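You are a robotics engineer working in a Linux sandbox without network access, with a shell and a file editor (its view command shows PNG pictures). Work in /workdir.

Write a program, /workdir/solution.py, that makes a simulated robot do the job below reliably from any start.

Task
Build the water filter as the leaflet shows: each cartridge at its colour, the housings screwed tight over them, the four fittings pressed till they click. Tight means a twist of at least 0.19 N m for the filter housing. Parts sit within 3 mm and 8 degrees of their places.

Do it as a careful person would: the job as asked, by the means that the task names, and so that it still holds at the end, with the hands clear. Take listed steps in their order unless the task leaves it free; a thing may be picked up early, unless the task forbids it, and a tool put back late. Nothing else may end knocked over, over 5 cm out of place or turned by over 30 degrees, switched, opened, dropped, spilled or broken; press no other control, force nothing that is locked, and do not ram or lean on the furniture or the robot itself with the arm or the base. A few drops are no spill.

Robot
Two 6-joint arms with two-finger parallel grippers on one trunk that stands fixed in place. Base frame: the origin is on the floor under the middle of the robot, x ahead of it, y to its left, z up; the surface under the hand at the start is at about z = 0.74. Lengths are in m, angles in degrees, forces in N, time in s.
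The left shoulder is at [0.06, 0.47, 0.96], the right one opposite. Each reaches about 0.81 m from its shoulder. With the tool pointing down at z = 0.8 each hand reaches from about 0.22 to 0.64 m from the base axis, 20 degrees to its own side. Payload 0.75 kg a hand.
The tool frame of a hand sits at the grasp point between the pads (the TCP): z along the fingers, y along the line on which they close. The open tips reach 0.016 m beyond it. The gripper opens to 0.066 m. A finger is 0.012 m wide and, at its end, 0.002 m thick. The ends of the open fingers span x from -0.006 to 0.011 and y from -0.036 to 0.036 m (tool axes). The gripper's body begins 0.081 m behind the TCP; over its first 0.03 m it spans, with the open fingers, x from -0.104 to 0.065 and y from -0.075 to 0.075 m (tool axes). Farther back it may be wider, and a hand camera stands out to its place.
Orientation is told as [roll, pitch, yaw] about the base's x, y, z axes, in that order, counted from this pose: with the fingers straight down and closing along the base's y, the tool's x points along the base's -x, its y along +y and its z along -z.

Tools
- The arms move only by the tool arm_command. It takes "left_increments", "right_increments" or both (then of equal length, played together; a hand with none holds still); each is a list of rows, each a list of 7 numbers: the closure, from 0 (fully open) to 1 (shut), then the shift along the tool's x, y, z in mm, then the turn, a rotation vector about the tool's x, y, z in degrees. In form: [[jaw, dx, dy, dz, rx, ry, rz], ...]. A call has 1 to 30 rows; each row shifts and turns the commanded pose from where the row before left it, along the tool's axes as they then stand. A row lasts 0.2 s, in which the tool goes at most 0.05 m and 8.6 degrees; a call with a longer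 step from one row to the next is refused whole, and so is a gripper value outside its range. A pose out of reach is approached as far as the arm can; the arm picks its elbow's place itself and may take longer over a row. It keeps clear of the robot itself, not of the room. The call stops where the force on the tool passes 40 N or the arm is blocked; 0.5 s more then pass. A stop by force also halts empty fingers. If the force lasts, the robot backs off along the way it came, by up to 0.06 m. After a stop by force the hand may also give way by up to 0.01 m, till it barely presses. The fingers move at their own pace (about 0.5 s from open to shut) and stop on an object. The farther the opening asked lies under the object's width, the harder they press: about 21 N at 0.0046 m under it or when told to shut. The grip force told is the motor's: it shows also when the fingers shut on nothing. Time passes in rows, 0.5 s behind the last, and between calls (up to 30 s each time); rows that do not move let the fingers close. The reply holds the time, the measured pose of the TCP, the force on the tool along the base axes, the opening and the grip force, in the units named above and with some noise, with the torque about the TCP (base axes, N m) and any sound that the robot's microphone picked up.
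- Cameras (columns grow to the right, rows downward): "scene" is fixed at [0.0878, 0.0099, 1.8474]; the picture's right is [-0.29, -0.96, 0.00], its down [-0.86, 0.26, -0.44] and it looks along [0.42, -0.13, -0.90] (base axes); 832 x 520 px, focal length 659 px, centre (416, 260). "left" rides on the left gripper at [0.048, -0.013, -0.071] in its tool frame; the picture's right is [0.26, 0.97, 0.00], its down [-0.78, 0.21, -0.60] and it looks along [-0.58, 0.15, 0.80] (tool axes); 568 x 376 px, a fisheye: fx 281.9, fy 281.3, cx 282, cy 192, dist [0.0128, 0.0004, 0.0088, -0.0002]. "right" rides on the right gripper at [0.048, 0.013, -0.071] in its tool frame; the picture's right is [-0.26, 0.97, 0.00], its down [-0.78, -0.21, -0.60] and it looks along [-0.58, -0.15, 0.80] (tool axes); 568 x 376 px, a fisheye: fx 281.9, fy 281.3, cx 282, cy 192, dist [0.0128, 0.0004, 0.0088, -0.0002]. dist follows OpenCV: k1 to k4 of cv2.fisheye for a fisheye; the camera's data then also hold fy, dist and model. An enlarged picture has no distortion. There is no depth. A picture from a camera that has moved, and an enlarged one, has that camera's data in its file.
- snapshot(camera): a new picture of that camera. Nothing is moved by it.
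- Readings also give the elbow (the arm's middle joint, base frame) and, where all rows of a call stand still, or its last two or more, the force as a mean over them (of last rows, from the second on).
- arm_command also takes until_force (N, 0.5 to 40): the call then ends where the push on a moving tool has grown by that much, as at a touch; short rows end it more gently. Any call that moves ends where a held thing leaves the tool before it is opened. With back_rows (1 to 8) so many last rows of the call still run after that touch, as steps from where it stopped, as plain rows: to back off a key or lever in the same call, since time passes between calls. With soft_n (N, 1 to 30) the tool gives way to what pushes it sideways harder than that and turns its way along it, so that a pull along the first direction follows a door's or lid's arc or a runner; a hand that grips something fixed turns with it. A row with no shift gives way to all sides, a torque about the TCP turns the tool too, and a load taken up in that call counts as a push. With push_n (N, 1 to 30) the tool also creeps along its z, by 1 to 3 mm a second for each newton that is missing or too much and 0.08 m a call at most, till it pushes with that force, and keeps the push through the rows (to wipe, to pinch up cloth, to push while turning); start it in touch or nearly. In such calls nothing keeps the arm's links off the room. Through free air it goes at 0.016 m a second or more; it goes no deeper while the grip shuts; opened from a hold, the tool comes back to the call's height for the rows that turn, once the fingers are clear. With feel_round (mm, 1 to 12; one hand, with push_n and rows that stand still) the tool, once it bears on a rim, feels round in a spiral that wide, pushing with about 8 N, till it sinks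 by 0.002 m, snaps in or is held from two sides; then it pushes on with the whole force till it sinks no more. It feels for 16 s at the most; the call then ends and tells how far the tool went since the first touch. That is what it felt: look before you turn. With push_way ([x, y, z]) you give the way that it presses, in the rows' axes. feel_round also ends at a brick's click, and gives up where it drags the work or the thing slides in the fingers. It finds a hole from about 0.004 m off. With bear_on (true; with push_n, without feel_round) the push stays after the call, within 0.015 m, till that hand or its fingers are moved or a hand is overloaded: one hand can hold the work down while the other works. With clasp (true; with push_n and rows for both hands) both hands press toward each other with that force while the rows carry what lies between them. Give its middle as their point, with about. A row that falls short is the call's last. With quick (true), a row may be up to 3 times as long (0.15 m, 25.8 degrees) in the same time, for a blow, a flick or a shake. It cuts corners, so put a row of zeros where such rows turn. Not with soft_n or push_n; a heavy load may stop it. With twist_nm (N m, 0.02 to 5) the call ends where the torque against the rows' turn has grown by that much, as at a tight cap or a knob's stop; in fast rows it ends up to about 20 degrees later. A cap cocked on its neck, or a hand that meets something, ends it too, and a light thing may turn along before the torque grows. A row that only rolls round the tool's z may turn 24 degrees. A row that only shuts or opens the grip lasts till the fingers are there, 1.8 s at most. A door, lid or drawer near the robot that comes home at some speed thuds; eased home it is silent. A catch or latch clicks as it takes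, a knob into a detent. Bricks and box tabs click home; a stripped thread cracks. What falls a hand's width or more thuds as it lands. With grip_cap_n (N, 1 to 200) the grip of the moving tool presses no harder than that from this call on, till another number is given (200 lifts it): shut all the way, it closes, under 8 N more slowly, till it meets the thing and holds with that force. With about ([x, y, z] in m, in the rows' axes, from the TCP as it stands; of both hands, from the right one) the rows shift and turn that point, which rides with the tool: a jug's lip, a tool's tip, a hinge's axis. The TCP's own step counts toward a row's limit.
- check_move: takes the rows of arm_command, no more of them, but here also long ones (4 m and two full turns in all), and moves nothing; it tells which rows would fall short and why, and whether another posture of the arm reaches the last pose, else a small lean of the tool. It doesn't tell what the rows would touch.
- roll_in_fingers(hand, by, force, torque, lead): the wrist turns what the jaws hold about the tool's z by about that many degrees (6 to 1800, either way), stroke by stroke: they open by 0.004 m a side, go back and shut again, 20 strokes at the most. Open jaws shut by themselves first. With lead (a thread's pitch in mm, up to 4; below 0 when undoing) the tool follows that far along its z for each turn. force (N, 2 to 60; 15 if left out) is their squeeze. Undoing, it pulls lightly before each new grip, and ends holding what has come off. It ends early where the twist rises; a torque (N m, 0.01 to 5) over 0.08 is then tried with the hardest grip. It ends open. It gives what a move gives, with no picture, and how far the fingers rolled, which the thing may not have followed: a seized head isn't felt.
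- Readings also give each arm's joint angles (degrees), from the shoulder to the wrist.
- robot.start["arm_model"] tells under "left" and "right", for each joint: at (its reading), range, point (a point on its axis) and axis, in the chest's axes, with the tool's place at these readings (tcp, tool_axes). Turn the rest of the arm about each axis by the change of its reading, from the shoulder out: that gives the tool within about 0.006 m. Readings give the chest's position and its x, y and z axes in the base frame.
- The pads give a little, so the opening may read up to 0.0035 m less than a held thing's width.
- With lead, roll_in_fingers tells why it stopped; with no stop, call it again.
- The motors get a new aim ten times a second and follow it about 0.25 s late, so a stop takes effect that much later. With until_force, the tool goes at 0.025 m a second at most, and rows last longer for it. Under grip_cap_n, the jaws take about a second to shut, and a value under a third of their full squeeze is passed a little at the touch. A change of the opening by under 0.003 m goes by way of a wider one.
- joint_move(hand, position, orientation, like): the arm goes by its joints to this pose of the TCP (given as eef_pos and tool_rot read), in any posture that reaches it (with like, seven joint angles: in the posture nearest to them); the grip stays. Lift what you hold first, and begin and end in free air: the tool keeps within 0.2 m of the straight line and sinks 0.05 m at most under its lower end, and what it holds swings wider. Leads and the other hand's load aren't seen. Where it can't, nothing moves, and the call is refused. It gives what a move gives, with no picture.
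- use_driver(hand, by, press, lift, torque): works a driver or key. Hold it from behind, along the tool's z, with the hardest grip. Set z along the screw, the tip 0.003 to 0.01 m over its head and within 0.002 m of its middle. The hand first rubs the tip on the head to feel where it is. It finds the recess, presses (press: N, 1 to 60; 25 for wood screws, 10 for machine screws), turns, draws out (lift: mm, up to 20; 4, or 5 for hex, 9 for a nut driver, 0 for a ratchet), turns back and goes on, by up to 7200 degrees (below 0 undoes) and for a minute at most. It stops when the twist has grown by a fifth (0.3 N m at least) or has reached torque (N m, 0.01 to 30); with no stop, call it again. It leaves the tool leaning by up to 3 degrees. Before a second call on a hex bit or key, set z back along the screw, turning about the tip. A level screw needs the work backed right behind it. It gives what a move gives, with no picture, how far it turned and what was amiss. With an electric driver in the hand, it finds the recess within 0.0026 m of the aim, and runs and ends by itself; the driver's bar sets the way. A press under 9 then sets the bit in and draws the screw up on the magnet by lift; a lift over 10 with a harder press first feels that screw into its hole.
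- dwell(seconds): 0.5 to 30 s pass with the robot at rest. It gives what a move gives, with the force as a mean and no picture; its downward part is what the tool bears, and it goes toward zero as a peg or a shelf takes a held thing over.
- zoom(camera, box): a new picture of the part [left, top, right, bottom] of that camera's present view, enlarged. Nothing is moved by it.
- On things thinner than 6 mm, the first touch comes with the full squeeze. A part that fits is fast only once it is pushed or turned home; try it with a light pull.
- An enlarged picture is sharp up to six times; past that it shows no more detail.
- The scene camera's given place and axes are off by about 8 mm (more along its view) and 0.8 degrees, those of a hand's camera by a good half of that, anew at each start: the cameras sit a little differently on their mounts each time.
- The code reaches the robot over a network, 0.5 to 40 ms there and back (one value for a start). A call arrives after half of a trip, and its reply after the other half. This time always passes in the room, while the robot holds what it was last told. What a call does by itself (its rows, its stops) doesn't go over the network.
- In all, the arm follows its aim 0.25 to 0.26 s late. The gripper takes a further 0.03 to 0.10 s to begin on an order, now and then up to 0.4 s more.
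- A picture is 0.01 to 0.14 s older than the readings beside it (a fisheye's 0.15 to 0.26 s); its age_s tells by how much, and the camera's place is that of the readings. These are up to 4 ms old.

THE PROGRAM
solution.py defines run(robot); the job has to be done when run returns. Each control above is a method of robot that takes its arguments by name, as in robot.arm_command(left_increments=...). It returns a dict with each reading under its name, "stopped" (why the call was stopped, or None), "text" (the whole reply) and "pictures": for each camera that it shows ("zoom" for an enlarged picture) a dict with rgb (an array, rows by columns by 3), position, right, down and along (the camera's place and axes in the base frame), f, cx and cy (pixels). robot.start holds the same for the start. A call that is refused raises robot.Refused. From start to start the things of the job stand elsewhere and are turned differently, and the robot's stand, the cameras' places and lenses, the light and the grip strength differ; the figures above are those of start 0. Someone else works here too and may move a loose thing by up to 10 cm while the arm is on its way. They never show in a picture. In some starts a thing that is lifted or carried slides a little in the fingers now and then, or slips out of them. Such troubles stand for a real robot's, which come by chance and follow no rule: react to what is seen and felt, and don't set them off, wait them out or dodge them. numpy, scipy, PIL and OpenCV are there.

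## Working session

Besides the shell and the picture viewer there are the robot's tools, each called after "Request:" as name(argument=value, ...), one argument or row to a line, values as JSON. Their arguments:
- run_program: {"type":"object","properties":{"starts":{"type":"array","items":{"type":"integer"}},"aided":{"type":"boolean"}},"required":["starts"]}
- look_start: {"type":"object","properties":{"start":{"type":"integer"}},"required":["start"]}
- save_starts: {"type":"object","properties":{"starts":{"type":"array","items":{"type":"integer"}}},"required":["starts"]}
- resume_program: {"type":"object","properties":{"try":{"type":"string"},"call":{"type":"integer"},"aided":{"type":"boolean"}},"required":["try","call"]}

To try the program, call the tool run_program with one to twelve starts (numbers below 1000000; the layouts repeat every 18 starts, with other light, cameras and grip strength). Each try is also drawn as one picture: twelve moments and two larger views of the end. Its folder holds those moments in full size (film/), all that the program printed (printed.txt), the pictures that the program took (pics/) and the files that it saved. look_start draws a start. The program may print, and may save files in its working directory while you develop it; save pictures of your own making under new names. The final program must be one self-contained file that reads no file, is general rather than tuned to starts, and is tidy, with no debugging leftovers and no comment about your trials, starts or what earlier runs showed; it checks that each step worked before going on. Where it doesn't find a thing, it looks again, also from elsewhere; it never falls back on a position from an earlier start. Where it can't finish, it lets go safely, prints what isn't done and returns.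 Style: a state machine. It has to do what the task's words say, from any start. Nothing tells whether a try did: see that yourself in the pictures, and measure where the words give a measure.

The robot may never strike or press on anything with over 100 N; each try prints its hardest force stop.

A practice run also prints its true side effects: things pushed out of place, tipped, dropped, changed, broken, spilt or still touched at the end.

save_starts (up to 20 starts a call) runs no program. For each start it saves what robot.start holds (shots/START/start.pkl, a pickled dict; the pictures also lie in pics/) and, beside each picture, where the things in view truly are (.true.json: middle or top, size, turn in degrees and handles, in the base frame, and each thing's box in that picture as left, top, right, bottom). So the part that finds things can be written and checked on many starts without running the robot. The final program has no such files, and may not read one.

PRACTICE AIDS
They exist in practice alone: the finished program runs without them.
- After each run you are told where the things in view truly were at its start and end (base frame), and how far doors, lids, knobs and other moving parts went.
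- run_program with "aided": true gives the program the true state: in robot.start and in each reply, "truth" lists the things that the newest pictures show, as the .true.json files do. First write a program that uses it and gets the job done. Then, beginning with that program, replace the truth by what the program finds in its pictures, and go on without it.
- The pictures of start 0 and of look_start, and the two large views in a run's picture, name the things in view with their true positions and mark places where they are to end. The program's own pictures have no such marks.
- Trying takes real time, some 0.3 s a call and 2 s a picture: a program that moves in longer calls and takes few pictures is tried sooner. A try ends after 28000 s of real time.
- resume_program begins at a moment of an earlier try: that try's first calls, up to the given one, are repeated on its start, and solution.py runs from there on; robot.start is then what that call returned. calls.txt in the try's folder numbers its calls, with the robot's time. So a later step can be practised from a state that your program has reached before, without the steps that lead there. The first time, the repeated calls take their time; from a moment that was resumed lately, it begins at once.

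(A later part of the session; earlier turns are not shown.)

```bash
cd /workdir; cat src/f_arm.py src/e_belief.py
```

```text
# -------------------------------------------------------------------------------------- arms

SHOULDERS = {"left": np.array([0.06, 0.47, 0.96]), "right": np.array([0.06, -0.47, 0.96])}
UPPER_ARM, UPPER_ARM_BEND = np.hypot(0.05955, 0.3), np.arctan2(0.05955, 0.3)
FOREARM, HAND = 0.3, 0.2
STRETCH = 0.6025        # from shoulder to wrist; beyond this the arm follows poorly
WRIST_TO_TOOL = np.array([[0, 0, 1.0], [0, 1, 0], [-1, 0, 0]])
TOOL_DOWN = np.diag([-1.0, 1, -1])
JOINT_LOW = np.array([-100, -60, 31, -125, 14, -165]) * DEG
JOINT_HIGH = np.array([100, 69, 160, 125, 120, 165]) * DEG
FRICTION = np.array([[0.13, 0.42, 0.42, 0.16, 0.17, 0.18], [0, 0.78, 0, 0, 0, 0]]) * DEG       # at rest, and per unit of load
SAG = np.array([0, -1.37, -0.6, -4, -1, 0]) * DEG
STIFFNESS = np.array([165.0, 230, 280, 60, 170, 11])          # N m per radian
OPEN = 0.066


def chain(shoulder, angles):
    """The tool pose at these joint angles, and each joint's axis and a point on it."""
    waist = rot_z(angles[0])
    elbow = shoulder + waist @ rot_y(angles[1] + UPPER_ARM_BEND) @ (UP * UPPER_ARM)
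    forearm = waist @ rot_y(angles[1] + angles[2] - np.pi / 2)
    wrist = elbow + forearm[:, 0] * FOREARM
    hand = forearm @ rot_x(angles[3]) @ rot_y(angles[4])
    tool = hand @ rot_x(angles[5]) @ WRIST_TO_TOOL
    axes = np.array([UP, waist[:, 1], waist[:, 1], forearm[:, 0], hand[:, 1], hand[:, 0]])
    return frame(tool, wrist + tool[:, 2] * HAND), axes, np.array([shoulder, shoulder, elbow, wrist, wrist, wrist])


def joint_angles(shoulder, poses, stretch=STRETCH):
    """Joint angles for tool poses, with the elbow up, the wrist bent forward and no farther out than this."""
    tool = poses[..., :3, :3]
    x, y, z = np.moveaxis(poses[..., :3, 3] - tool[..., 2] * HAND - shoulder, -1, 0)
    waist, out = np.arctan2(y, x), np.hypot(x, y)
    span = np.hypot(out, z)
    out, z, span = (length * np.minimum(stretch / span, 1) for length in (out, z, span))
    rise = np.arctan2(z, out) + np.arccos(np.clip((UPPER_ARM ** 2 + span ** 2 - FOREARM ** 2) / (2 * UPPER_ARM * span), -1, 1))
    pitch = np.arctan2(UPPER_ARM * np.sin(rise) - z, out - UPPER_ARM * np.cos(rise))
    ahead = np.stack([np.cos(waist) * np.cos(pitch), np.sin(waist) * np.cos(pitch), -np.sin(pitch)], -1)
    left = np.stack([-np.sin(waist), np.cos(waist), 0 * waist], -1)
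    wrist = np.stack([ahead, left, np.cross(ahead, left)], -2) @ tool @ WRIST_TO_TOOL.T
    lift = np.pi / 2 - rise - UPPER_ARM_BEND
    return np.stack([waist, lift, pitch + np.pi / 2 - lift, np.arctan2(wrist[..., 1, 0], -wrist[..., 2, 0]),
                     np.arccos(np.clip(wrist[..., 0, 0], -1, 1)), np.arctan2(wrist[..., 0, 1], wrist[..., 0, 2])], -1)


def joint_margin(angles):
    return np.minimum(angles - JOINT_LOW, JOINT_HIGH - angles).min(-1)


def play(angles):
    """The least and the greatest lead of the motors' aim at which the joints stay at these angles."""
    tool, axes, places = chain(np.zeros(3), angles)
    masses = np.array([places[2], places[3], apply(tool, (0, 0, -0.1))])
    shares = np.array([[1, 0.6, 1]] * 2 + [[0, 0.6, 1]] + [[0, 0, 1]] * 3)
    loads = np.sum(shares * np.sum(np.cross(UP, masses - places[:, None]) * axes[:, None], -1), 1)
    return SAG * loads + np.outer((-1, 1), FRICTION[0] + FRICTION[1] * np.abs(loads))


def drive(aims, rest=0, **options):
    """Leads each arm's motors through its aims, all together.  False: they were stopped or fell short."""
    stations = {arm: arm.stations(way) for arm, way in aims.items()}
    count = max(map(len, stations.values())) - 1 + rest
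    stations = {arm: way + way[-1:] * (count + 1 - len(way)) for arm, way in stations.items()}
    for first in range(0, count, 30):
        pieces = {arm: way[first:first + 31] for arm, way in stations.items()}
        rows = {arm.side + "_increments": arm.rows(piece) for arm, piece in pieces.items()}
        reply = next(iter(aims)).robot.arm_command(**rows, **options)
        arrived = not reply["stopped"] and "out of reach" not in reply["text"]
        for arm, piece in pieces.items():
            arm.take(reply)
            arm.aim, arm.aim_known = (piece[-1], arm.aim_known) if arrived else (arm.readings, False)
        if not arrived:
            return False
    return True


class Arm:
    """One arm: its calibration, and motion that makes up for the friction in its joints."""

    CALIBRATION = np.diag([*(np.array([0.8, 0.6, 0.5, 2, 1.5, 2]) * DEG), *[2.5 * MM] * 3])
    SLACK = spread(0.5 * MM, tilt=0.15 * DEG)

    def __init__(self, robot, belief, side):
        self.robot, self.belief, self.side = robot, belief, side
        self.errors = np.zeros(15)      # joint offsets, shift of the shoulder, unexplained twist
        self.slots = belief.enrol(self, 15)
        self.slack_slots = slice(self.slots.start + 9, self.slots.stop)
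        belief.fade(slice(self.slots.start, self.slack_slots.start), 0.0, self.CALIBRATION)
        belief.fade(self.slack_slots, 0.0, self.SLACK)
        self.trim = np.zeros((2, 6))    # what the joints' play differs from the usual near this posture
        self.jaw, self.held, self.readings = 0.0, None, None
        self.calibrated = self.clicked = False
        self.take(robot.start)
        self.aim = self.readings                # what the motors were last told
        self.aim_known = False
        self.lens = robot.start["pictures"][side]
        self.mount = inverse(self.read_pose(robot.start)) @ camera_pose(self.lens)
        doubt = twist_map(np.zeros(3), np.zeros(3), self.mount[:3, :3]) @ spread(2.7 * MM, 4.5 * MM, 0.3 * DEG)
        self.camera = Camera(belief, self.mount, doubt, self)

    # -- where the tool is

    def read_pose(self, reply):
        turn = Rotation.from_euler("xyz", reply[self.side + "_tool_rot"], degrees=True).as_matrix()
        return frame(turn @ TOOL_DOWN, reply[self.side + "_eef_pos"])

    def take(self, reply):
        self.reply, self.gap = reply, reply[self.side + "_finger_gap"]
        for line in reply["text"].splitlines():
            for sound in re.findall("snap|click|pop", line) if line.startswith("heard") else []:
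                self.clicked = sound != "pop"
        self.note(self.read_pose(reply))

    def note(self, read_pose):
        readings = joint_angles(SHOULDERS[self.side], read_pose, np.inf)
        if self.readings is not None:
            share = np.exp(-norm(wrap(readings - self.readings)) / 0.8)
            self.errors[9:] *= share
            self.trim *= share
            self.belief.fade(self.slack_slots, share, self.SLACK * np.sqrt(1 - share ** 2))
        self.readings = readings

    @property
    def shoulder(self):
        return SHOULDERS[self.side] + self.errors[6:9]

    @property
    def angles(self):
        return self.readings + self.errors[:6]

    @property
    def pose(self):
        return self.tool_at(self.angles)

    def tool_at(self, angles):
        pose = chain(self.shoulder, angles)[0]
        return moved(pose, self.errors[9:], pose[:3, 3])

    def solve(self, pose):
        return joint_angles(self.shoulder, moved(pose, -self.errors[9:], pose[:3, 3]))

    def joint_twists(self, point):
        _, axes, places = chain(self.shoulder, self.angles)
        return np.vstack([np.cross(axes, point - places).T, axes.T])

    def jacobian(self, point):
        jacobian = np.zeros((6, Belief.SIZE))
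        slack = twist_map(self.pose[:3, 3], point, np.eye(3))
        jacobian[:, self.slots] = np.hstack([self.joint_twists(point), np.eye(6, 3), slack])
        return jacobian

    def correct(self, step):
        self.errors += step

    @property
    def force(self):
        return np.array(self.reply[self.side + "_contact_force"])

    @property
    def twist(self):
        """The torque that resists a turn about the tool's z."""
        return -self.pose[:3, 2] @ self.reply[self.side + "_wrist_torque"]

    # -- motion

    def reset_aim(self):
        """Rows only shift the motors' aim; this sets it outright."""
        aim = self.readings + play(self.readings).mean(0)
        pose = chain(SHOULDERS[self.side], aim)[0]
        turn = Rotation.from_matrix(pose[:3, :3] @ TOOL_DOWN).as_euler("xyz", degrees=True)
        try:
            self.take(self.robot.joint_move(hand=self.side, position=pose[:3, 3].tolist(), orientation=turn.tolist(),
                                            like=list(self.reply[self.side + "_joint angles"])))
        except self.robot.Refused:
            return
        self.aim_known = not self.reply["stopped"]
        self.aim = aim if self.aim_known else self.readings

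    def stations(self, aims):
        """The motors' aim now and after each row, on a way through these joint readings."""
        stations = [self.aim]
        for goal in aims:
            change = np.abs(goal - stations[-1])
            if change[:5].any():
                samples = [chain(self.shoulder, angles)[0] for angles in np.linspace(stations[-1], goal, 7)]
                strides = [np.max(np.divide(gap_between(a, b), (0.044, 8 * DEG))) for a, b in zip(samples, samples[1:])]
                count = int(max(6 * max(strides), change.max() / (11 * DEG))) + 1
            else:
                count = int(change[5] / (23 * DEG)) + 1
            stations += list(np.linspace(stations[-1], goal, count + 1)[1:])
        return stations

    def rows(self, stations):
        poses = [chain(SHOULDERS[self.side], angles)[0] for angles in stations]
        steps = [inverse(a) @ b for a, b in zip(poses, poses[1:])]
        return [[self.jaw, *np.round([*step[:3, 3] / MM, *rotvec(step[:3, :3]) / DEG], 6).tolist()] for step in steps]

    def command(self, aims, rest=0, **options):
        return drive({self: aims}, rest, **options)

    def lead_for(self, force, point):
        """How far the aim must lead the joints for the tool to exert this force at this point."""
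        return self.joint_twists(point)[:3].T @ force / STIFFNESS

    def aims(self, path, careful=False):
        """The aims that take the joints through these true angles; careful first takes up their play."""
        here, aims = self.readings, []
        low, high = np.sort(play(here) + self.trim, 0)
        side = np.clip((self.aim - here - low) / np.maximum(high - low, 1e-6), 0, 1)
        for goal in np.array(path) - self.errors[:6]:
            side = np.where(np.abs(goal - here) > 0.05 * DEG, goal > here, side)
            low, high = np.sort(play(goal) + self.trim, 0)
            lead = low + side * (high - low)
            if careful and not aims and np.abs(here + lead - self.aim).max() > 0.4 * DEG:
                aims.append(here + lead)
            aims.append(goal + lead)
            here = goal
        return aims

    def follow(self, path, rest=0, careful=False, **options):
        return self.command(self.aims(path, careful), rest, **options)

    def straight(self, goal, count):
        start = self.pose
        return [self.solve(blend(start, goal, (k + 1) / count)) for k in range(count)]

    def line(self, goal, step=0.02, rest=0, free=True, **options):
        """Moves straight to the pose, about this far in each row; in free air, it learns from the miss."""
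        angles, end = self.angles, self.solve(goal)
        distance, angle = gap_between(self.pose, goal)
        arrived = self.follow(self.straight(goal, int(max(distance / step, angle / (6 * DEG))) + 1), rest, True, **options)
        if arrived and free:
            ways = np.where(np.abs(end - angles) > 0.05 * DEG, np.sign(end - angles), 0)
            short = np.clip(end - self.angles, -0.4 * DEG, 0.4 * DEG) * np.abs(ways)
            self.trim += short * np.where([ways < 0, ways > 0], 0.75, 0.35)
        return arrived

    def settle(self, goal, tolerance, point=(0, 0, 0), tries=3):
        """Corrects the pose until this point of the tool is within the tolerance."""
        for _ in range(tries):
            if norm(apply(self.pose, point) - apply(goal, point)) < tolerance or not self.line(goal, rest=1):
                break

    def roll(self, angle, **options):
        return self.command([self.aim + np.eye(6)[5] * angle], **options)

    def grip(self, opening, **options):
        self.jaw = float(np.clip(1 - opening / OPEN, 0, 1))
        self.command([], rest=1, **options)

    def push(self, force, point, rows=3, rest=0):
        """Leans on what the tool touches, with this force at this point and no torque."""
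        lead, band = self.lead_for(force, point), play(self.readings)
        way = self.lead_for(unit(force) * 25, point)
        goal = self.readings + lead + np.clip(band.mean(0) + way, *band)
        return self.command(np.linspace(self.aim, goal, rows + 1)[1:], rest)

    # -- seeing

    def shape(self):
        """The arm's links and hand, roughly, as they hide things from the scene camera."""
        tool, _, places = chain(self.shoulder, self.angles)
        shape = Shape().hull(np.vstack([apply(tool, gripper_balls(self.gap)[0]) + 0.02 * way for way in (*np.eye(3), *-np.eye(3))]) / MM)
        for a, b in zip(places[1:4] / MM, np.array([*places[2:4], apply(tool, (0, 0, -0.1))]) / MM):
            shape.lathe([(-40, 55), (norm(b - a) + 20, 55)], a, b - a)
        return shape

    def look(self, points, least=0.2):
        """An enlarged picture from the hand camera that takes in these points."""
        time.sleep(0.3)         # a picture is older than the readings beside it, so the arm must have come to rest
        local = apply(inverse(self.camera.pose), points)
        flat = np.clip(local[:, :2] / np.maximum(local[:, 2:], 0.01), (-1.3, -0.75), (1.3, 0.75))
        (u, v), half = (flat.min(0) + flat.max(0)) / 2, max(np.ptp(flat, axis=0).max() / 2, least)
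        ends = np.array([(u - half, v), (u + half, v)])
        ends *= (self.lens["f"] * np.arctan(norm(ends)) / np.maximum(norm(ends), 1e-9))[:, None]
        height, width = self.lens["rgb"].shape[:2]
        left, right = np.clip(ends[:, 0] + self.lens["cx"], 0, width).tolist()
        middle = float(np.clip(ends[:, 1].mean() + self.lens["cy"], 12, height - 12))
        picture = self.robot.zoom(camera=self.side, box=[left, middle - 10, right, middle + 10])["pictures"]["zoom"]
        self.note(camera_pose(picture) @ inverse(self.mount))
        return View(picture, self.camera)


# ------------------------------------------------------------------------------------ belief

class Belief:
    """One Gaussian over the errors of all poses and calibrations, updated from picture fits."""

    SIZE = 160

    def __init__(self):
        self.covariance = np.zeros((self.SIZE, self.SIZE))
        self.members, self.used = [], 0

    def enrol(self, member, count):
        self.members.append(member)
        self.used += count
        return slice(self.used - count, self.used)

    def fade(self, slots, share, doubt):
        """Keeps this share of the errors in the slots and adds new, independent doubt."""
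        self.covariance[slots] *= share
        self.covariance[:, slots] *= share
        self.covariance[slots, slots] += doubt @ doubt.T

    def update(self, jacobian, prior, twist, information):
        """Takes in a fitted twist, which already weighs the picture against the prior."""
        link = self.covariance @ jacobian.T
        step = link @ np.linalg.solve(prior, twist)
        self.covariance -= link @ information @ np.linalg.solve(np.eye(6) + prior @ information, link.T)
        self.covariance = (self.covariance + self.covariance.T) / 2
        self.correct(step)

    def observe(self, row, miss, doubt):
        """Takes in that one quantity, with this row of the Jacobian, is greater by so much."""
        link = self.covariance @ row
        variance = row @ link + doubt ** 2
        self.covariance -= np.outer(link, link) / variance
        self.correct(link * miss / variance)

    def correct(self, step):
        for member in self.members:
            member.correct(step[member.slots])

    def redefine(self, slots, jacobian):
        change = np.eye(self.SIZE)
        change[slots] = jacobian
        self.covariance = change @ self.covariance @ change.T


class Body:
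    """Something with an uncertain pose in the frame of its parent, or of the robot."""

    def __init__(self, belief, local, doubt, parent=None, pivot=(0, 0, 0)):
        self.belief, self.slots, self.pivot = belief, belief.enrol(self, 6), np.array(pivot, float)
        self.put(local, doubt, parent)

    def put(self, local, doubt, parent=None):
        self.local, self.parent = local, parent
        self.belief.fade(self.slots, 0.0, doubt)

    def pass_to(self, parent):
        """From now on it moves with this parent; what is known of its pose is kept."""
        local, middle = self.pose, self.middle
        jacobian = self.jacobian(middle)
        if parent is not None:
            local = inverse(parent.pose) @ local
            jacobian = twist_map(middle, middle, parent.pose[:3, :3].T) @ (jacobian - parent.jacobian(middle))
        self.belief.redefine(self.slots, jacobian)
        self.local, self.parent = local, parent

    def loosen(self, doubt):
        self.belief.fade(self.slots, 1.0, doubt)

    @property
    def pose(self):
        return self.local if self.parent is None else self.parent.pose @ self.local

    @property
    def middle(self):
        return apply(self.pose, self.pivot)

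    def jacobian(self, point):
        """The body's twist about the point, per unit of each error."""
        jacobian = np.zeros((6, Belief.SIZE)) if self.parent is None else self.parent.jacobian(point)
        axes = np.eye(3) if self.parent is None else self.parent.pose[:3, :3]
        jacobian[:, self.slots] += twist_map(self.middle, point, axes)
        return jacobian

    def correct(self, step):
        self.local = moved(self.local, step, apply(self.local, self.pivot))


class Camera(Body):
    white = np.full(3, 230.0)       # how it shows the top of the filter base
```

```bash
cd /workdir; cat src/g_world.py
```

```text
# ------------------------------------------------------------------------------------- world

STANDING, UPSIDE_DOWN = np.eye(3), rot_x(np.pi)
LYING, LYING_OVER = rot_x(np.pi / 2), rot_x(-np.pi / 2)
UNSEEN = Shape().box((200, -800, 740), (950, 500, 880))       # where things may stand
TRUNK = Shape().box((-200, -620, 500), (195, 620, 838))


@dataclass(eq=False)
class Kind:
    name: str
    shape: Shape
    middle: tuple               # a point near its centre, in millimetres
    rests: tuple                # the ways in which it can rest on a level surface, and their odds
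    round: bool = True
    colour: tuple = None        # the usual colour as View.colours gives it, and the tolerance
    probes: tuple = ()          # heights on its axis where it shows this colour
    bore: float = 0.0           # a radius that passes its bore, in millimetres
    roughness: float = 0.15     # how far its edges may lie from the model's, in millimetres
    support: float = 0.5        # how much of its outline a picture must bear out


def cartridge_kind(name, colour, tolerance):
    return Kind(name, cartridge_shape(), (0, 0, 45.6), ((STANDING, 0), (LYING, -0.08)),
                colour=(colour, tolerance), probes=(15, 35, 55, 75), bore=13.5)


FINGERS = Kind("fingers", finger_bodies(0), (0, 0, 0), ())
BASE = Kind("filter base", base_shape(), (0, 0, 0), ((STANDING, 0),), False)
BOARD = Kind("board", board_shape(), (0, 0, 0), ((STANDING, 0),), False, roughness=0.5, support=0.45)
LEAFLET = Kind("leaflet", leaflet_shape(), (0, 70, 132), ((STANDING, 0),), False, roughness=3.0, support=0.35)
SEDIMENT = cartridge_kind("sediment cartridge", (-0.3, 0.07, -0.2), (0.5, 0.09, 0.16))
CARBON = cartridge_kind("carbon cartridge", (-1.55, 0, 0), (0.85, 0.18, 0.25))
FINE = cartridge_kind("fine cartridge", (-1.0, -0.4, 0.5), (0.8, 0.25, 0.25))
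HOUSING = Kind("housing", housing_shape(), (0, 0, 55.5), ((STANDING, 0), (LYING, -0.03), (UPSIDE_DOWN, -0.2)),
               colour=((-0.75, -0.17, 0.07), (0.5, 0.15, 0.17)), probes=(45, 60, 75, 90), support=0.45)
STOPPER = Kind("vent stopper", stopper_shape(), (0, 0, 19), ((STANDING, 0), (LYING, -0.08), (UPSIDE_DOWN, -0.15)),
               colour=((-1.0, 0.85, -0.1), (0.9, 0.35, 0.4)), probes=(18, 22, 26), roughness=0.3, support=0.55)
KNOB = Kind("tap knob", knob_shape(), (0, 0, 9.5), ((STANDING, 0), (LYING, -0.2)),
            colour=((-1.4, 0, 0), (0.85, 0.18, 0.25)), probes=(5, 10, 15), roughness=0.3, support=0.6)
ELBOW = Kind("inlet elbow", elbow_shape(), (4, 0, 24), ((LYING, 0), (LYING_OVER, 0), (UPSIDE_DOWN, -0.25)), False,
             colour=((-0.8, 0.01, 0), (0.7, 0.13, 0.2)), probes=(16, 24, 32), roughness=0.3, support=0.6)
SPOUT = Kind("spout", spout_shape(), (15, 0, 55), ((rot_x(1.67), 0), (rot_x(-1.67), 0)), False,
             roughness=0.5, support=0.5)


class Thing(Body):
    """A thing in the room.  Its parent is the arm that holds it or the base that it sits in."""

    def __init__(self, belief, kind, parent=None):
        super().__init__(belief, np.eye(4), spread(0), parent, np.array(kind.middle) * MM)
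        self.kind, self.shape, self.known = kind, kind.shape, False
        self.radius = norm(self.shape.points - self.pivot).max()

    @property
    def points(self):
        return apply(self.pose, self.shape.points)

    def distance(self, points):
        return self.shape.distance(apply(inverse(self.pose), points))


@dataclass
class Lead:
    """A place where a picture may show a thing."""
    view: View
    rest: np.ndarray        # the pose in which the thing would rest there
    doubt: np.ndarray
    match: Match
    odds: float

    @property
    def merit(self):
        return self.match.merit + self.odds


class World:
    """What is known of the room, and how pictures add to it."""

    AREA = np.array([(0.2, -0.75), (0.95, 0.45)])

    def __init__(self, robot):
        self.robot, self.belief = robot, Belief()
        self.arms = [Arm(robot, self.belief, side) for side in ("right", "left")]
        self.lens = robot.start["pictures"]["scene"]
        self.camera = Camera(self.belief, camera_pose(self.lens), spread(8 * MM, 12 * MM, 0.8 * DEG))
        kinds = BOARD, BASE, LEAFLET, FINE, CARBON, SEDIMENT, HOUSING, HOUSING, HOUSING, STOPPER, KNOB, ELBOW, SPOUT
        self.things = [Thing(self.belief, kind) for kind in kinds]
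        self.board, self.base, self.leaflet, *self.parts = self.things
        self.fingers = {arm: Thing(self.belief, FINGERS, arm) for arm in self.arms}
        self.clothes = Shape()
        self.mirages = []       # kinds and places that the scene camera showed and a hand camera did not

    def known(self, *left_out):
        return [thing for thing in self.things if thing.known and thing not in left_out]

    def level(self, points):
        """The height of the table, the board, its blocks or the base under each point."""
        height = np.full(points.shape[:-1], TABLE)
        for thing, top in ((self.board, TABLE + BOARD_THICKNESS), (self.base, TABLE + BOARD_THICKNESS + BASE_HEIGHT)):
            local = apply(inverse(thing.pose), points)
            for corners in thing.shape.points[:8 * len(thing.shape.hulls) * thing.known].reshape(-1, 8, 3):
                low, high = corners.min(0), corners.max(0)
                height[np.all((local[..., :2] > low[:2]) & (local[..., :2] < high[:2]), -1)] = top + high[2]
        return height

    def sockets(self, kind):
        """Where the foot of such a part is when it stands in a hole of the board's blocks or of the base."""
        if kind not in (STOPPER, ELBOW, SPOUT):
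            return np.zeros((0, 3))
        holes = np.array([(*place, 0) for place in (INLET, VENT, OUTLET)])
        return np.vstack([apply(self.board.pose, np.array(HOLDERS) * MM), apply(self.base.pose, holes * MM)]) - UP * 12 * MM

    def riders(self):
        """The board and what rests on it."""
        loose = [thing for thing in self.known(self.board, self.leaflet) if thing.parent is None]
        return [self.board] + [thing for thing in loose if self.level(thing.middle[None])[0] > TABLE]

    @contextmanager
    def supposing(self, move):
        """Within this, the board and what rests on it are taken to be shifted by so much."""
        places = [(thing, thing.local) for thing in self.riders()]
        for thing, place in places:
            thing.local = shift(move) @ place
        try:
            yield
        finally:
            for thing, place in places:
                thing.local = place

    def ground(self, thing):
        """Takes in that a loose part stands in a hole, or rests on what is under it."""
        misses = norm((self.sockets(thing.kind) - thing.pose[:3, 3]) * (1, 1, 0.4))
        if thing.pose[2, 2] > 0.9 and np.any(misses < 6 * MM):
            support = self.board if misses.argmin() < len(HOLDERS) else self.base
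            for axis, doubt in enumerate(np.array([1, 1, 1.5 if support is self.board else 4]) * MM):
                foot, socket = thing.pose[:3, 3], self.sockets(thing.kind)[misses.argmin()]
                self.belief.observe((thing.jacobian(foot) - support.jacobian(foot))[axis], (socket - foot)[axis], doubt)
            return
        points = thing.points
        levels = self.level(points[:, None] + circle(UP, 4)[0] * 4 * MM)
        surely, perhaps = points[:, 2] - levels.min(1), points[:, 2] - levels.max(1)
        gaps = surely if surely.min() < 0 else perhaps
        if surely.min() < 0 or 0 < perhaps.min() < 8 * MM:
            self.belief.observe(thing.jacobian(points[gaps.argmin()])[2], -gaps.min(), 0.7 * MM)

    # -- pictures of the scene camera

    def scene_pixels(self, points):
        local = apply(inverse(self.camera.pose), points)
        return local[:, :2] / local[:, 2:] * self.lens["f"] + (self.lens["cx"], self.lens["cy"])

    def scene_zoom(self, corner, size):
        return self.robot.zoom(camera="scene", box=[*corner.tolist(), *(corner + size).tolist()])["pictures"]["zoom"]

    def close_up(self, points):
        """An enlarged picture from the scene camera that takes in these points."""
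        whole, pixels = np.array(self.lens["rgb"].shape[1::-1]), self.scene_pixels(points)
        size = whole * np.clip(np.max((np.ptp(pixels, axis=0) + 12) / whole), 1 / 6, 1)
        corner = np.clip((pixels.min(0) + pixels.max(0) - size) / 2, 0, whole - size)
        return View(self.scene_zoom(corner, size), self.camera)

    def overview(self):
        """The scene camera's whole view, pieced together at twice its size."""
        half = np.array(self.lens["rgb"].shape[1::-1]) / 2
        tiles = [[self.scene_zoom(half * (column, row), half) for column in (0, 1)] for row in (0, 1)]
        rgb = np.vstack([np.hstack([tile["rgb"] for tile in row]) for row in tiles])
        return View({**tiles[0][0], "rgb": rgb}, self.camera)

    # -- measuring

    def members(self, thing):
        """The shapes by which to fit a thing; while it is lost, what sits on it counts as well."""
        riders = [other for other in self.things if other.parent is thing and not thing.known]
        return [(thing.shape, np.eye(4))] + [(other.shape, other.local) for other in riders]

    def fitter(self, view, thing):
        view.pose = view.camera.pose
        hiders = [(other.shape, other.pose, -2.5 * MM if other is self.board else 1 * MM) for other in self.known(thing)
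                  if (other.parent is not thing or thing.known) and (other is not self.board or thing in self.parts)]
        for arm in self.arms:
            if arm.camera is view.camera:
                hiders.append((finger_bodies(arm.gap), arm.pose, 1 * MM))
            elif view.camera is self.camera:
                hiders.append((arm.shape(), np.eye(4), 0))
        return Fitter(view, self.members(thing), thing.pivot, hiders, thing.kind.roughness * MM)

    def expectation(self, view, thing):
        """How the thing's pose before the camera depends on the errors, and the covariance of that pose."""
        jacobian = thing.jacobian(thing.middle) - view.camera.jacobian(thing.middle)
        return jacobian, jacobian @ self.belief.covariance @ jacobian.T + spread(0.15 * MM, tilt=0.05 * DEG) ** 2

    def match(self, view, thing, fitter, effort, start=None):
        """Fits the thing near where it is believed to be.  None: the picture doesn't bear that out."""
        doubt = np.linalg.cholesky(self.expectation(view, thing)[1])
        match = fitter.fit(thing.pose, doubt, effort) if start is None else fitter.refine(start, thing.pose, doubt, (3, 2))
        return match if match.support > thing.kind.support and match.strain < 6.5 else None

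    def take_in(self, view, thing, match):
        self.belief.update(*self.expectation(view, thing), twist_between(thing.pose, match.pose, thing.middle), match.information)
        if thing in self.parts and thing.parent is None:
            self.ground(thing)

    def track(self, view, thing, doubts, fitter=None, effort=1):
        """Measures the thing, allowing for greater movement while that fits clearly better.

        Returns whether it was found; None if too little of it is in view.
        """
        fitter, kept = fitter or self.fitter(view, thing), self.belief.covariance.copy()
        if len(fitter.outline(thing.pose)[0]) < 20:
            return None
        best = None
        for number, doubt in enumerate(doubts):
            thing.loosen(doubt)
            match = self.match(view, thing, fitter, effort + number)
            self.belief.covariance = kept.copy()
            if best and (match is None or match.support < best[0].support + 0.08):
                break
            best = match and (match, doubt)
            if match and match.support > thing.kind.support + 0.3:
                break
        if best:
            thing.loosen(best[1])
            self.take_in(view, thing, best[0])
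        return bool(best)

    def is_there(self, view, thing):
        """Whether the picture bears out the thing's place.  None: too little of it is in view."""
        fitter = self.fitter(view, thing)
        whole = len(Fitter(view, fitter.members, thing.pivot).outline(thing.pose, border=None)[0])
        match = fitter.refine(thing.pose, thing.pose, spread(2 * MM, tilt=0.002 / thing.radius), (5, 3, 2))
        return None if match.count < max(0.6 * whole, 12) else match.support > 0.8 * thing.kind.support

    def refresh(self):
        """Forgets the places of things that the scene camera no longer shows there."""
        loose = [thing for thing in self.known(self.board, self.leaflet) if thing.parent is None]
        view = self.close_up(np.vstack([thing.points for thing in loose]))
        for thing in loose:
            if self.is_there(view, thing) is False and self.is_there(self.close_up(thing.points), thing) is False:
                thing.known = False

    def take_white(self, view):
        """Notes how this camera shows the white top of the base."""
        top = apply(self.base.pose, np.array([(x, -16, 0) for x in range(-120, 121, 10)]) * MM)
        pixels = view.project(top)
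        x, y = pixels[view.contains(pixels)].astype(int).T
        if len(x) > 5:
            view.camera.white = np.percentile(view.rgb[y, x], 75, axis=0)

    # -- finding

    def has_colour(self, view, kind, points):
        """Whether the picture has the kind's colour at each point, or round it where a bore may be in the way."""
        mean, tolerance = kind.colour
        ring = np.vstack([np.zeros(3), circle(view.pose[:3, 2], 6)[0] * kind.bore * MM])
        fits = np.all(np.abs(view.colours(view.project(points[:, None] + ring)) - mean) < tolerance, -1)
        return fits[:, 0] | (fits.sum(1) > 3)

    def places(self, view, thing, rest, step, near):
        """Where the thing's middle might be if it rests in this way."""
        kind = thing.kind
        low, high = self.AREA if near is None else (near[:2] - 0.13, near[:2] + 0.13)
        x, y = np.meshgrid(*(np.arange(a, b, step) for a, b in zip(low, high + (0.12 * (kind is LEAFLET), 0))))
        places = np.column_stack([x.ravel(), y.ravel(), 0 * x.ravel()])
        ground = {BASE: TABLE + BOARD_THICKNESS + BASE_HEIGHT - 26.5 * MM, BOARD: TABLE, LEAFLET: TABLE}
        foot = 0.45 * np.ptp(thing.shape.points[:, 1]) * np.vstack([np.eye(2, 3), -np.eye(2, 3)])
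        level = ground[kind] if kind in ground else np.sort(self.level(places[:, None] + foot), 1)[:, 1:3].mean(1)
        places[:, 2] = level - ((thing.shape.points - thing.pivot) @ rest[2]).min()
        places = places[view.contains(view.project(places)) & ((places - view.eye) @ view.pose[:3, 2] > 0.05)]
        if kind.colour:
            places = places[self.has_colour(view, kind, places)]
        if thing in self.parts and len(places):
            places = places[view.is_busy(places, min(thing.radius, 0.035)) & (self.clothes.distance(places) > -0.02)]
            for other in self.known(thing, self.board):
                if other.kind is not HOUSING:
                    back = inverse(other.pose)
                    places = places[~other.shape.hides(apply(back, view.eye), apply(back, places), -2 * MM)]
        return places

    def sweep(self, view, thing, rest, places, step):
        """Rough poses at which the thing's outline lies on edges of the picture, best first."""
        fitter, found = Fitter(view, self.members(thing), thing.pivot), []
        if thing.kind.round and abs(rest[2, 2]) > 0.99:
            mains, turns = [0.0], [0.0]
        else:
            mains = [-np.pi / 2] if thing.kind in (BOARD, LEAFLET) else np.arange(6) * np.pi / 3
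            count = int(np.ceil(np.pi / 3 * thing.radius / (1.5 * step)))
            turns = (np.arange(count) - (count - 1) / 2) * np.pi / 3 / count
        size = np.median(norm(places - view.eye)) * (0.2 if thing in self.parts and np.ptp(thing.shape.points @ rest[2]) < 0.06 else 0.11)
        cells = np.floor((places - places.min(0))[:, :2] / size) @ (1, 1000)
        for cell in np.unique(cells):
            group = places[cells == cell]
            centre = group[norm(group - group.mean(0)).argmin()]
            for main in mains:
                found += fitter.slide(frame(rot_z(main) @ rest, centre) @ shift(-thing.pivot), group, turns, step)
        return sorted(found, key=lambda entry: -entry[0])

    def rest_doubt(self, thing, pose, across, yaw):
        """The doubt about a thing that rests on something, given that about its place and turn."""
        if thing not in self.parts:
            return spread(across, *{BASE: (2 * MM, 0.7 * DEG), BOARD: (0.5 * MM, 0.1 * DEG), LEAFLET: (6 * MM, DEG)}[thing.kind], yaw)
        uneven = np.ptp(self.level(apply(pose, thing.pivot + 1.15 * (thing.shape.points - thing.pivot)))) > 0
        if abs(pose[2, 2]) < 0.99 or not thing.kind.round:
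            return spread(across, (5 if uneven else 1.5) * MM, (10 if uneven else 6) * DEG, yaw)
        return spread(across, (5 if uneven else 1) * MM, (8 if uneven and thing.kind is KNOB else 0.7) * DEG, DEG)

    def try_out(self, view, thing, rough, step, count, odds):
        """Fits the thing at the best few of the rough poses."""
        fitter, tried, leads, least = self.fitter(view, thing), [], [], 0.0
        for score, pose in rough[:120]:
            fresh = all(np.any(np.array(gap_between(pose, other)) > (2 * step, 0.5)) for other in tried)
            if len(tried) < count and score > least and fresh and self.has_room(thing, pose):
                tried, least = tried + [pose], max(least, 0.55 * score)
                doubt = self.rest_doubt(thing, pose, step, step / thing.radius)
                doubt += spread(0) if thing in self.parts else spread(0, 10 * MM, 0.7 * DEG, 0)
                match = fitter.fit(pose, doubt, 0.15, 1)
                hidden = 1 - match.count / max(len(Fitter(view, fitter.members, thing.pivot).outline(match.pose, border=None)[0]), 1)
                if match.count >= 12 and self.looks_like(view, thing.kind, match.pose):
                    leads.append(Lead(view, pose, doubt, match, odds - hidden ** 2 * (thing in self.parts)))
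        return leads

    def look_closer(self, thing, lead, pictures):
        points = apply(lead.match.pose, thing.shape.points)
        shown = [view for view in pictures if view.contains(view.project(points), 20).all()]
        pictures += [] if shown else [self.close_up(points)]
        view = shown[0] if shown else pictures[-1]
        match = self.fitter(view, thing).refine(lead.match.pose, lead.rest, lead.doubt, (8, 5, 3, 2))
        return Lead(view, lead.rest, lead.doubt, match, lead.odds)

    def propped(self, thing, lead):
        """Leads for a small part that leans on something, near another lead."""
        step, rough = 2 * MM, []
        grid = np.array([(x, y, 0) for x in range(-5, 6) for y in range(-5, 6)]) * step
        for tilt in np.arange(25, 130, 22) * DEG:
            for spin in [0.0] if thing.kind.round else np.arange(12) * np.pi / 6:
                rest = rot_x(tilt) @ rot_z(spin)
                middle = apply(lead.match.pose, thing.pivot)
                height = self.level(middle[None])[0] - ((thing.shape.points - thing.pivot) @ rest[2]).min()
                rough += self.sweep(lead.view, thing, rest, lead.view.on_level(lead.view.project(middle), height) + grid, step)[:3]
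        return self.try_out(lead.view, thing, sorted(rough, key=lambda entry: -entry[0]), step, 5, -0.05)

    def find(self, view, thing, near=None):
        """Looks for the thing all over the picture, or near a place."""
        thing.known, kind, leads = False, thing.kind, []
        step = 0.004 + 0.03 * thing.radius
        for number, (rest, odds) in enumerate(kind.rests):
            if (kind, number) not in view.sweeps:
                places = self.places(view, thing, rest, step, near)
                view.sweeps[kind, number] = self.sweep(view, thing, rest, places, step) if len(places) else []
            leads += self.try_out(view, thing, view.sweeps[kind, number], step, 3 if odds else 5, odds)
        places = self.sockets(kind) + UP * thing.pivot[2]
        places = places[view.contains(view.project(places))]
        if len(places):
            places = (places[:, None] + circle(UP, 12)[0] * thing.pivot[0]).reshape(-1, 3)
            seated = self.try_out(view, thing, self.sweep(view, thing, STANDING, places, step), step, 2, 0.0)
            leads += [lead for lead in seated if lead.match.pose[2, 2] > np.cos(9 * DEG)]
        for lead in leads if view.camera is self.camera else []:
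            middle = apply(lead.match.pose, thing.pivot)
            lead.odds -= 0.1 * sum(other is kind and norm(place - middle) < 0.012 for other, place in self.mirages)
        leads.sort(key=lambda lead: -lead.merit)
        leads = [lead for lead in leads[:4] if lead.merit > max(0.6 * kind.support, 0.75 * leads[0].merit)]
        if view.camera is self.camera and thing in self.parts:
            pictures = []
            leads = sorted((self.look_closer(thing, lead, pictures) for lead in leads), key=lambda lead: -lead.merit)
        if leads and thing.radius < 0.03 and leads[0].merit < 0.76:
            leads += self.propped(thing, leads[0])
        best = max(leads, key=lambda lead: lead.merit, default=None)
        if best and best.merit > kind.support - 0.05:
            thing.put(best.rest, self.rest_doubt(thing, best.rest, 0.05, 0.2))
            match = self.match(best.view, thing, self.fitter(best.view, thing), 1, best.match.pose)
            if match and match.count >= 20:
                thing.known = True
                self.take_in(best.view, thing, match)
        return thing.known

    def has_room(self, thing, pose):
        core = apply(pose, thing.pivot + 0.6 * (thing.shape.points[::5] - thing.pivot))
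        return thing not in self.parts or all(other.distance(core).min() > -6 * MM * (other is self.base)
                                              for other in self.known(thing, self.board, self.leaflet))

    def looks_like(self, view, kind, pose):
        return not kind.colour or self.has_colour(view, kind, apply(pose, np.outer(kind.probes, UP) * MM)).mean() > 0.5

    def find_clothes(self, view):
        """Takes large patches of strong colour, and table beside the board that is out of view, for heaps of cloth."""
        cell = 0.005
        x, y = np.meshgrid(np.arange(0.1, 1.0, cell), np.arange(-0.95, 0.65, cell))
        ground = np.dstack([x, y, 0 * x + TABLE + 0.03])
        pixels, local = view.project(ground), np.abs(apply(inverse(self.board.pose), ground))
        beside = (np.abs(local[..., 0] - 0.44) < 0.115) & (local[..., 1] < 0.23) & self.board.known
        strong = np.where(view.contains(pixels), norm(view.colours(pixels)[..., 1:]) > 0.55, beside)
        strong = cv2.morphologyEx(np.uint8(strong), cv2.MORPH_CLOSE, np.ones((3, 3)))
        strong = cv2.morphologyEx(strong, cv2.MORPH_OPEN, cv2.getStructuringElement(cv2.MORPH_ELLIPSE, (13, 13)))
        count, labels = cv2.connectedComponents(cv2.erode(strong, np.ones((5, 5))))
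        self.clothes = Shape()
        for label in range(1, count):
            patch = ground[labels == label][:, :2]
            rim = patch[(patch @ circle(UP, 10)[0][:, :2].T).argmax(0)]
            crown = rim + (patch.mean(0) - rim) * np.minimum(0.05 / norm(patch.mean(0) - rim), 0.5)[:, None]
            corners = [(*xy, z) for ring, z in ((rim, TABLE), (rim, TABLE + 0.03), (crown, TABLE + 0.085)) for xy in ring]
            self.clothes.hull(np.array(corners) / MM)

    def survey(self):
        """Looks with the scene camera for everything whose place isn't known."""
        view = self.overview()
        for thing in self.things:
            if not thing.known and self.find(view, thing) and thing is self.base:
                self.take_white(view)
                self.find_clothes(view)
```

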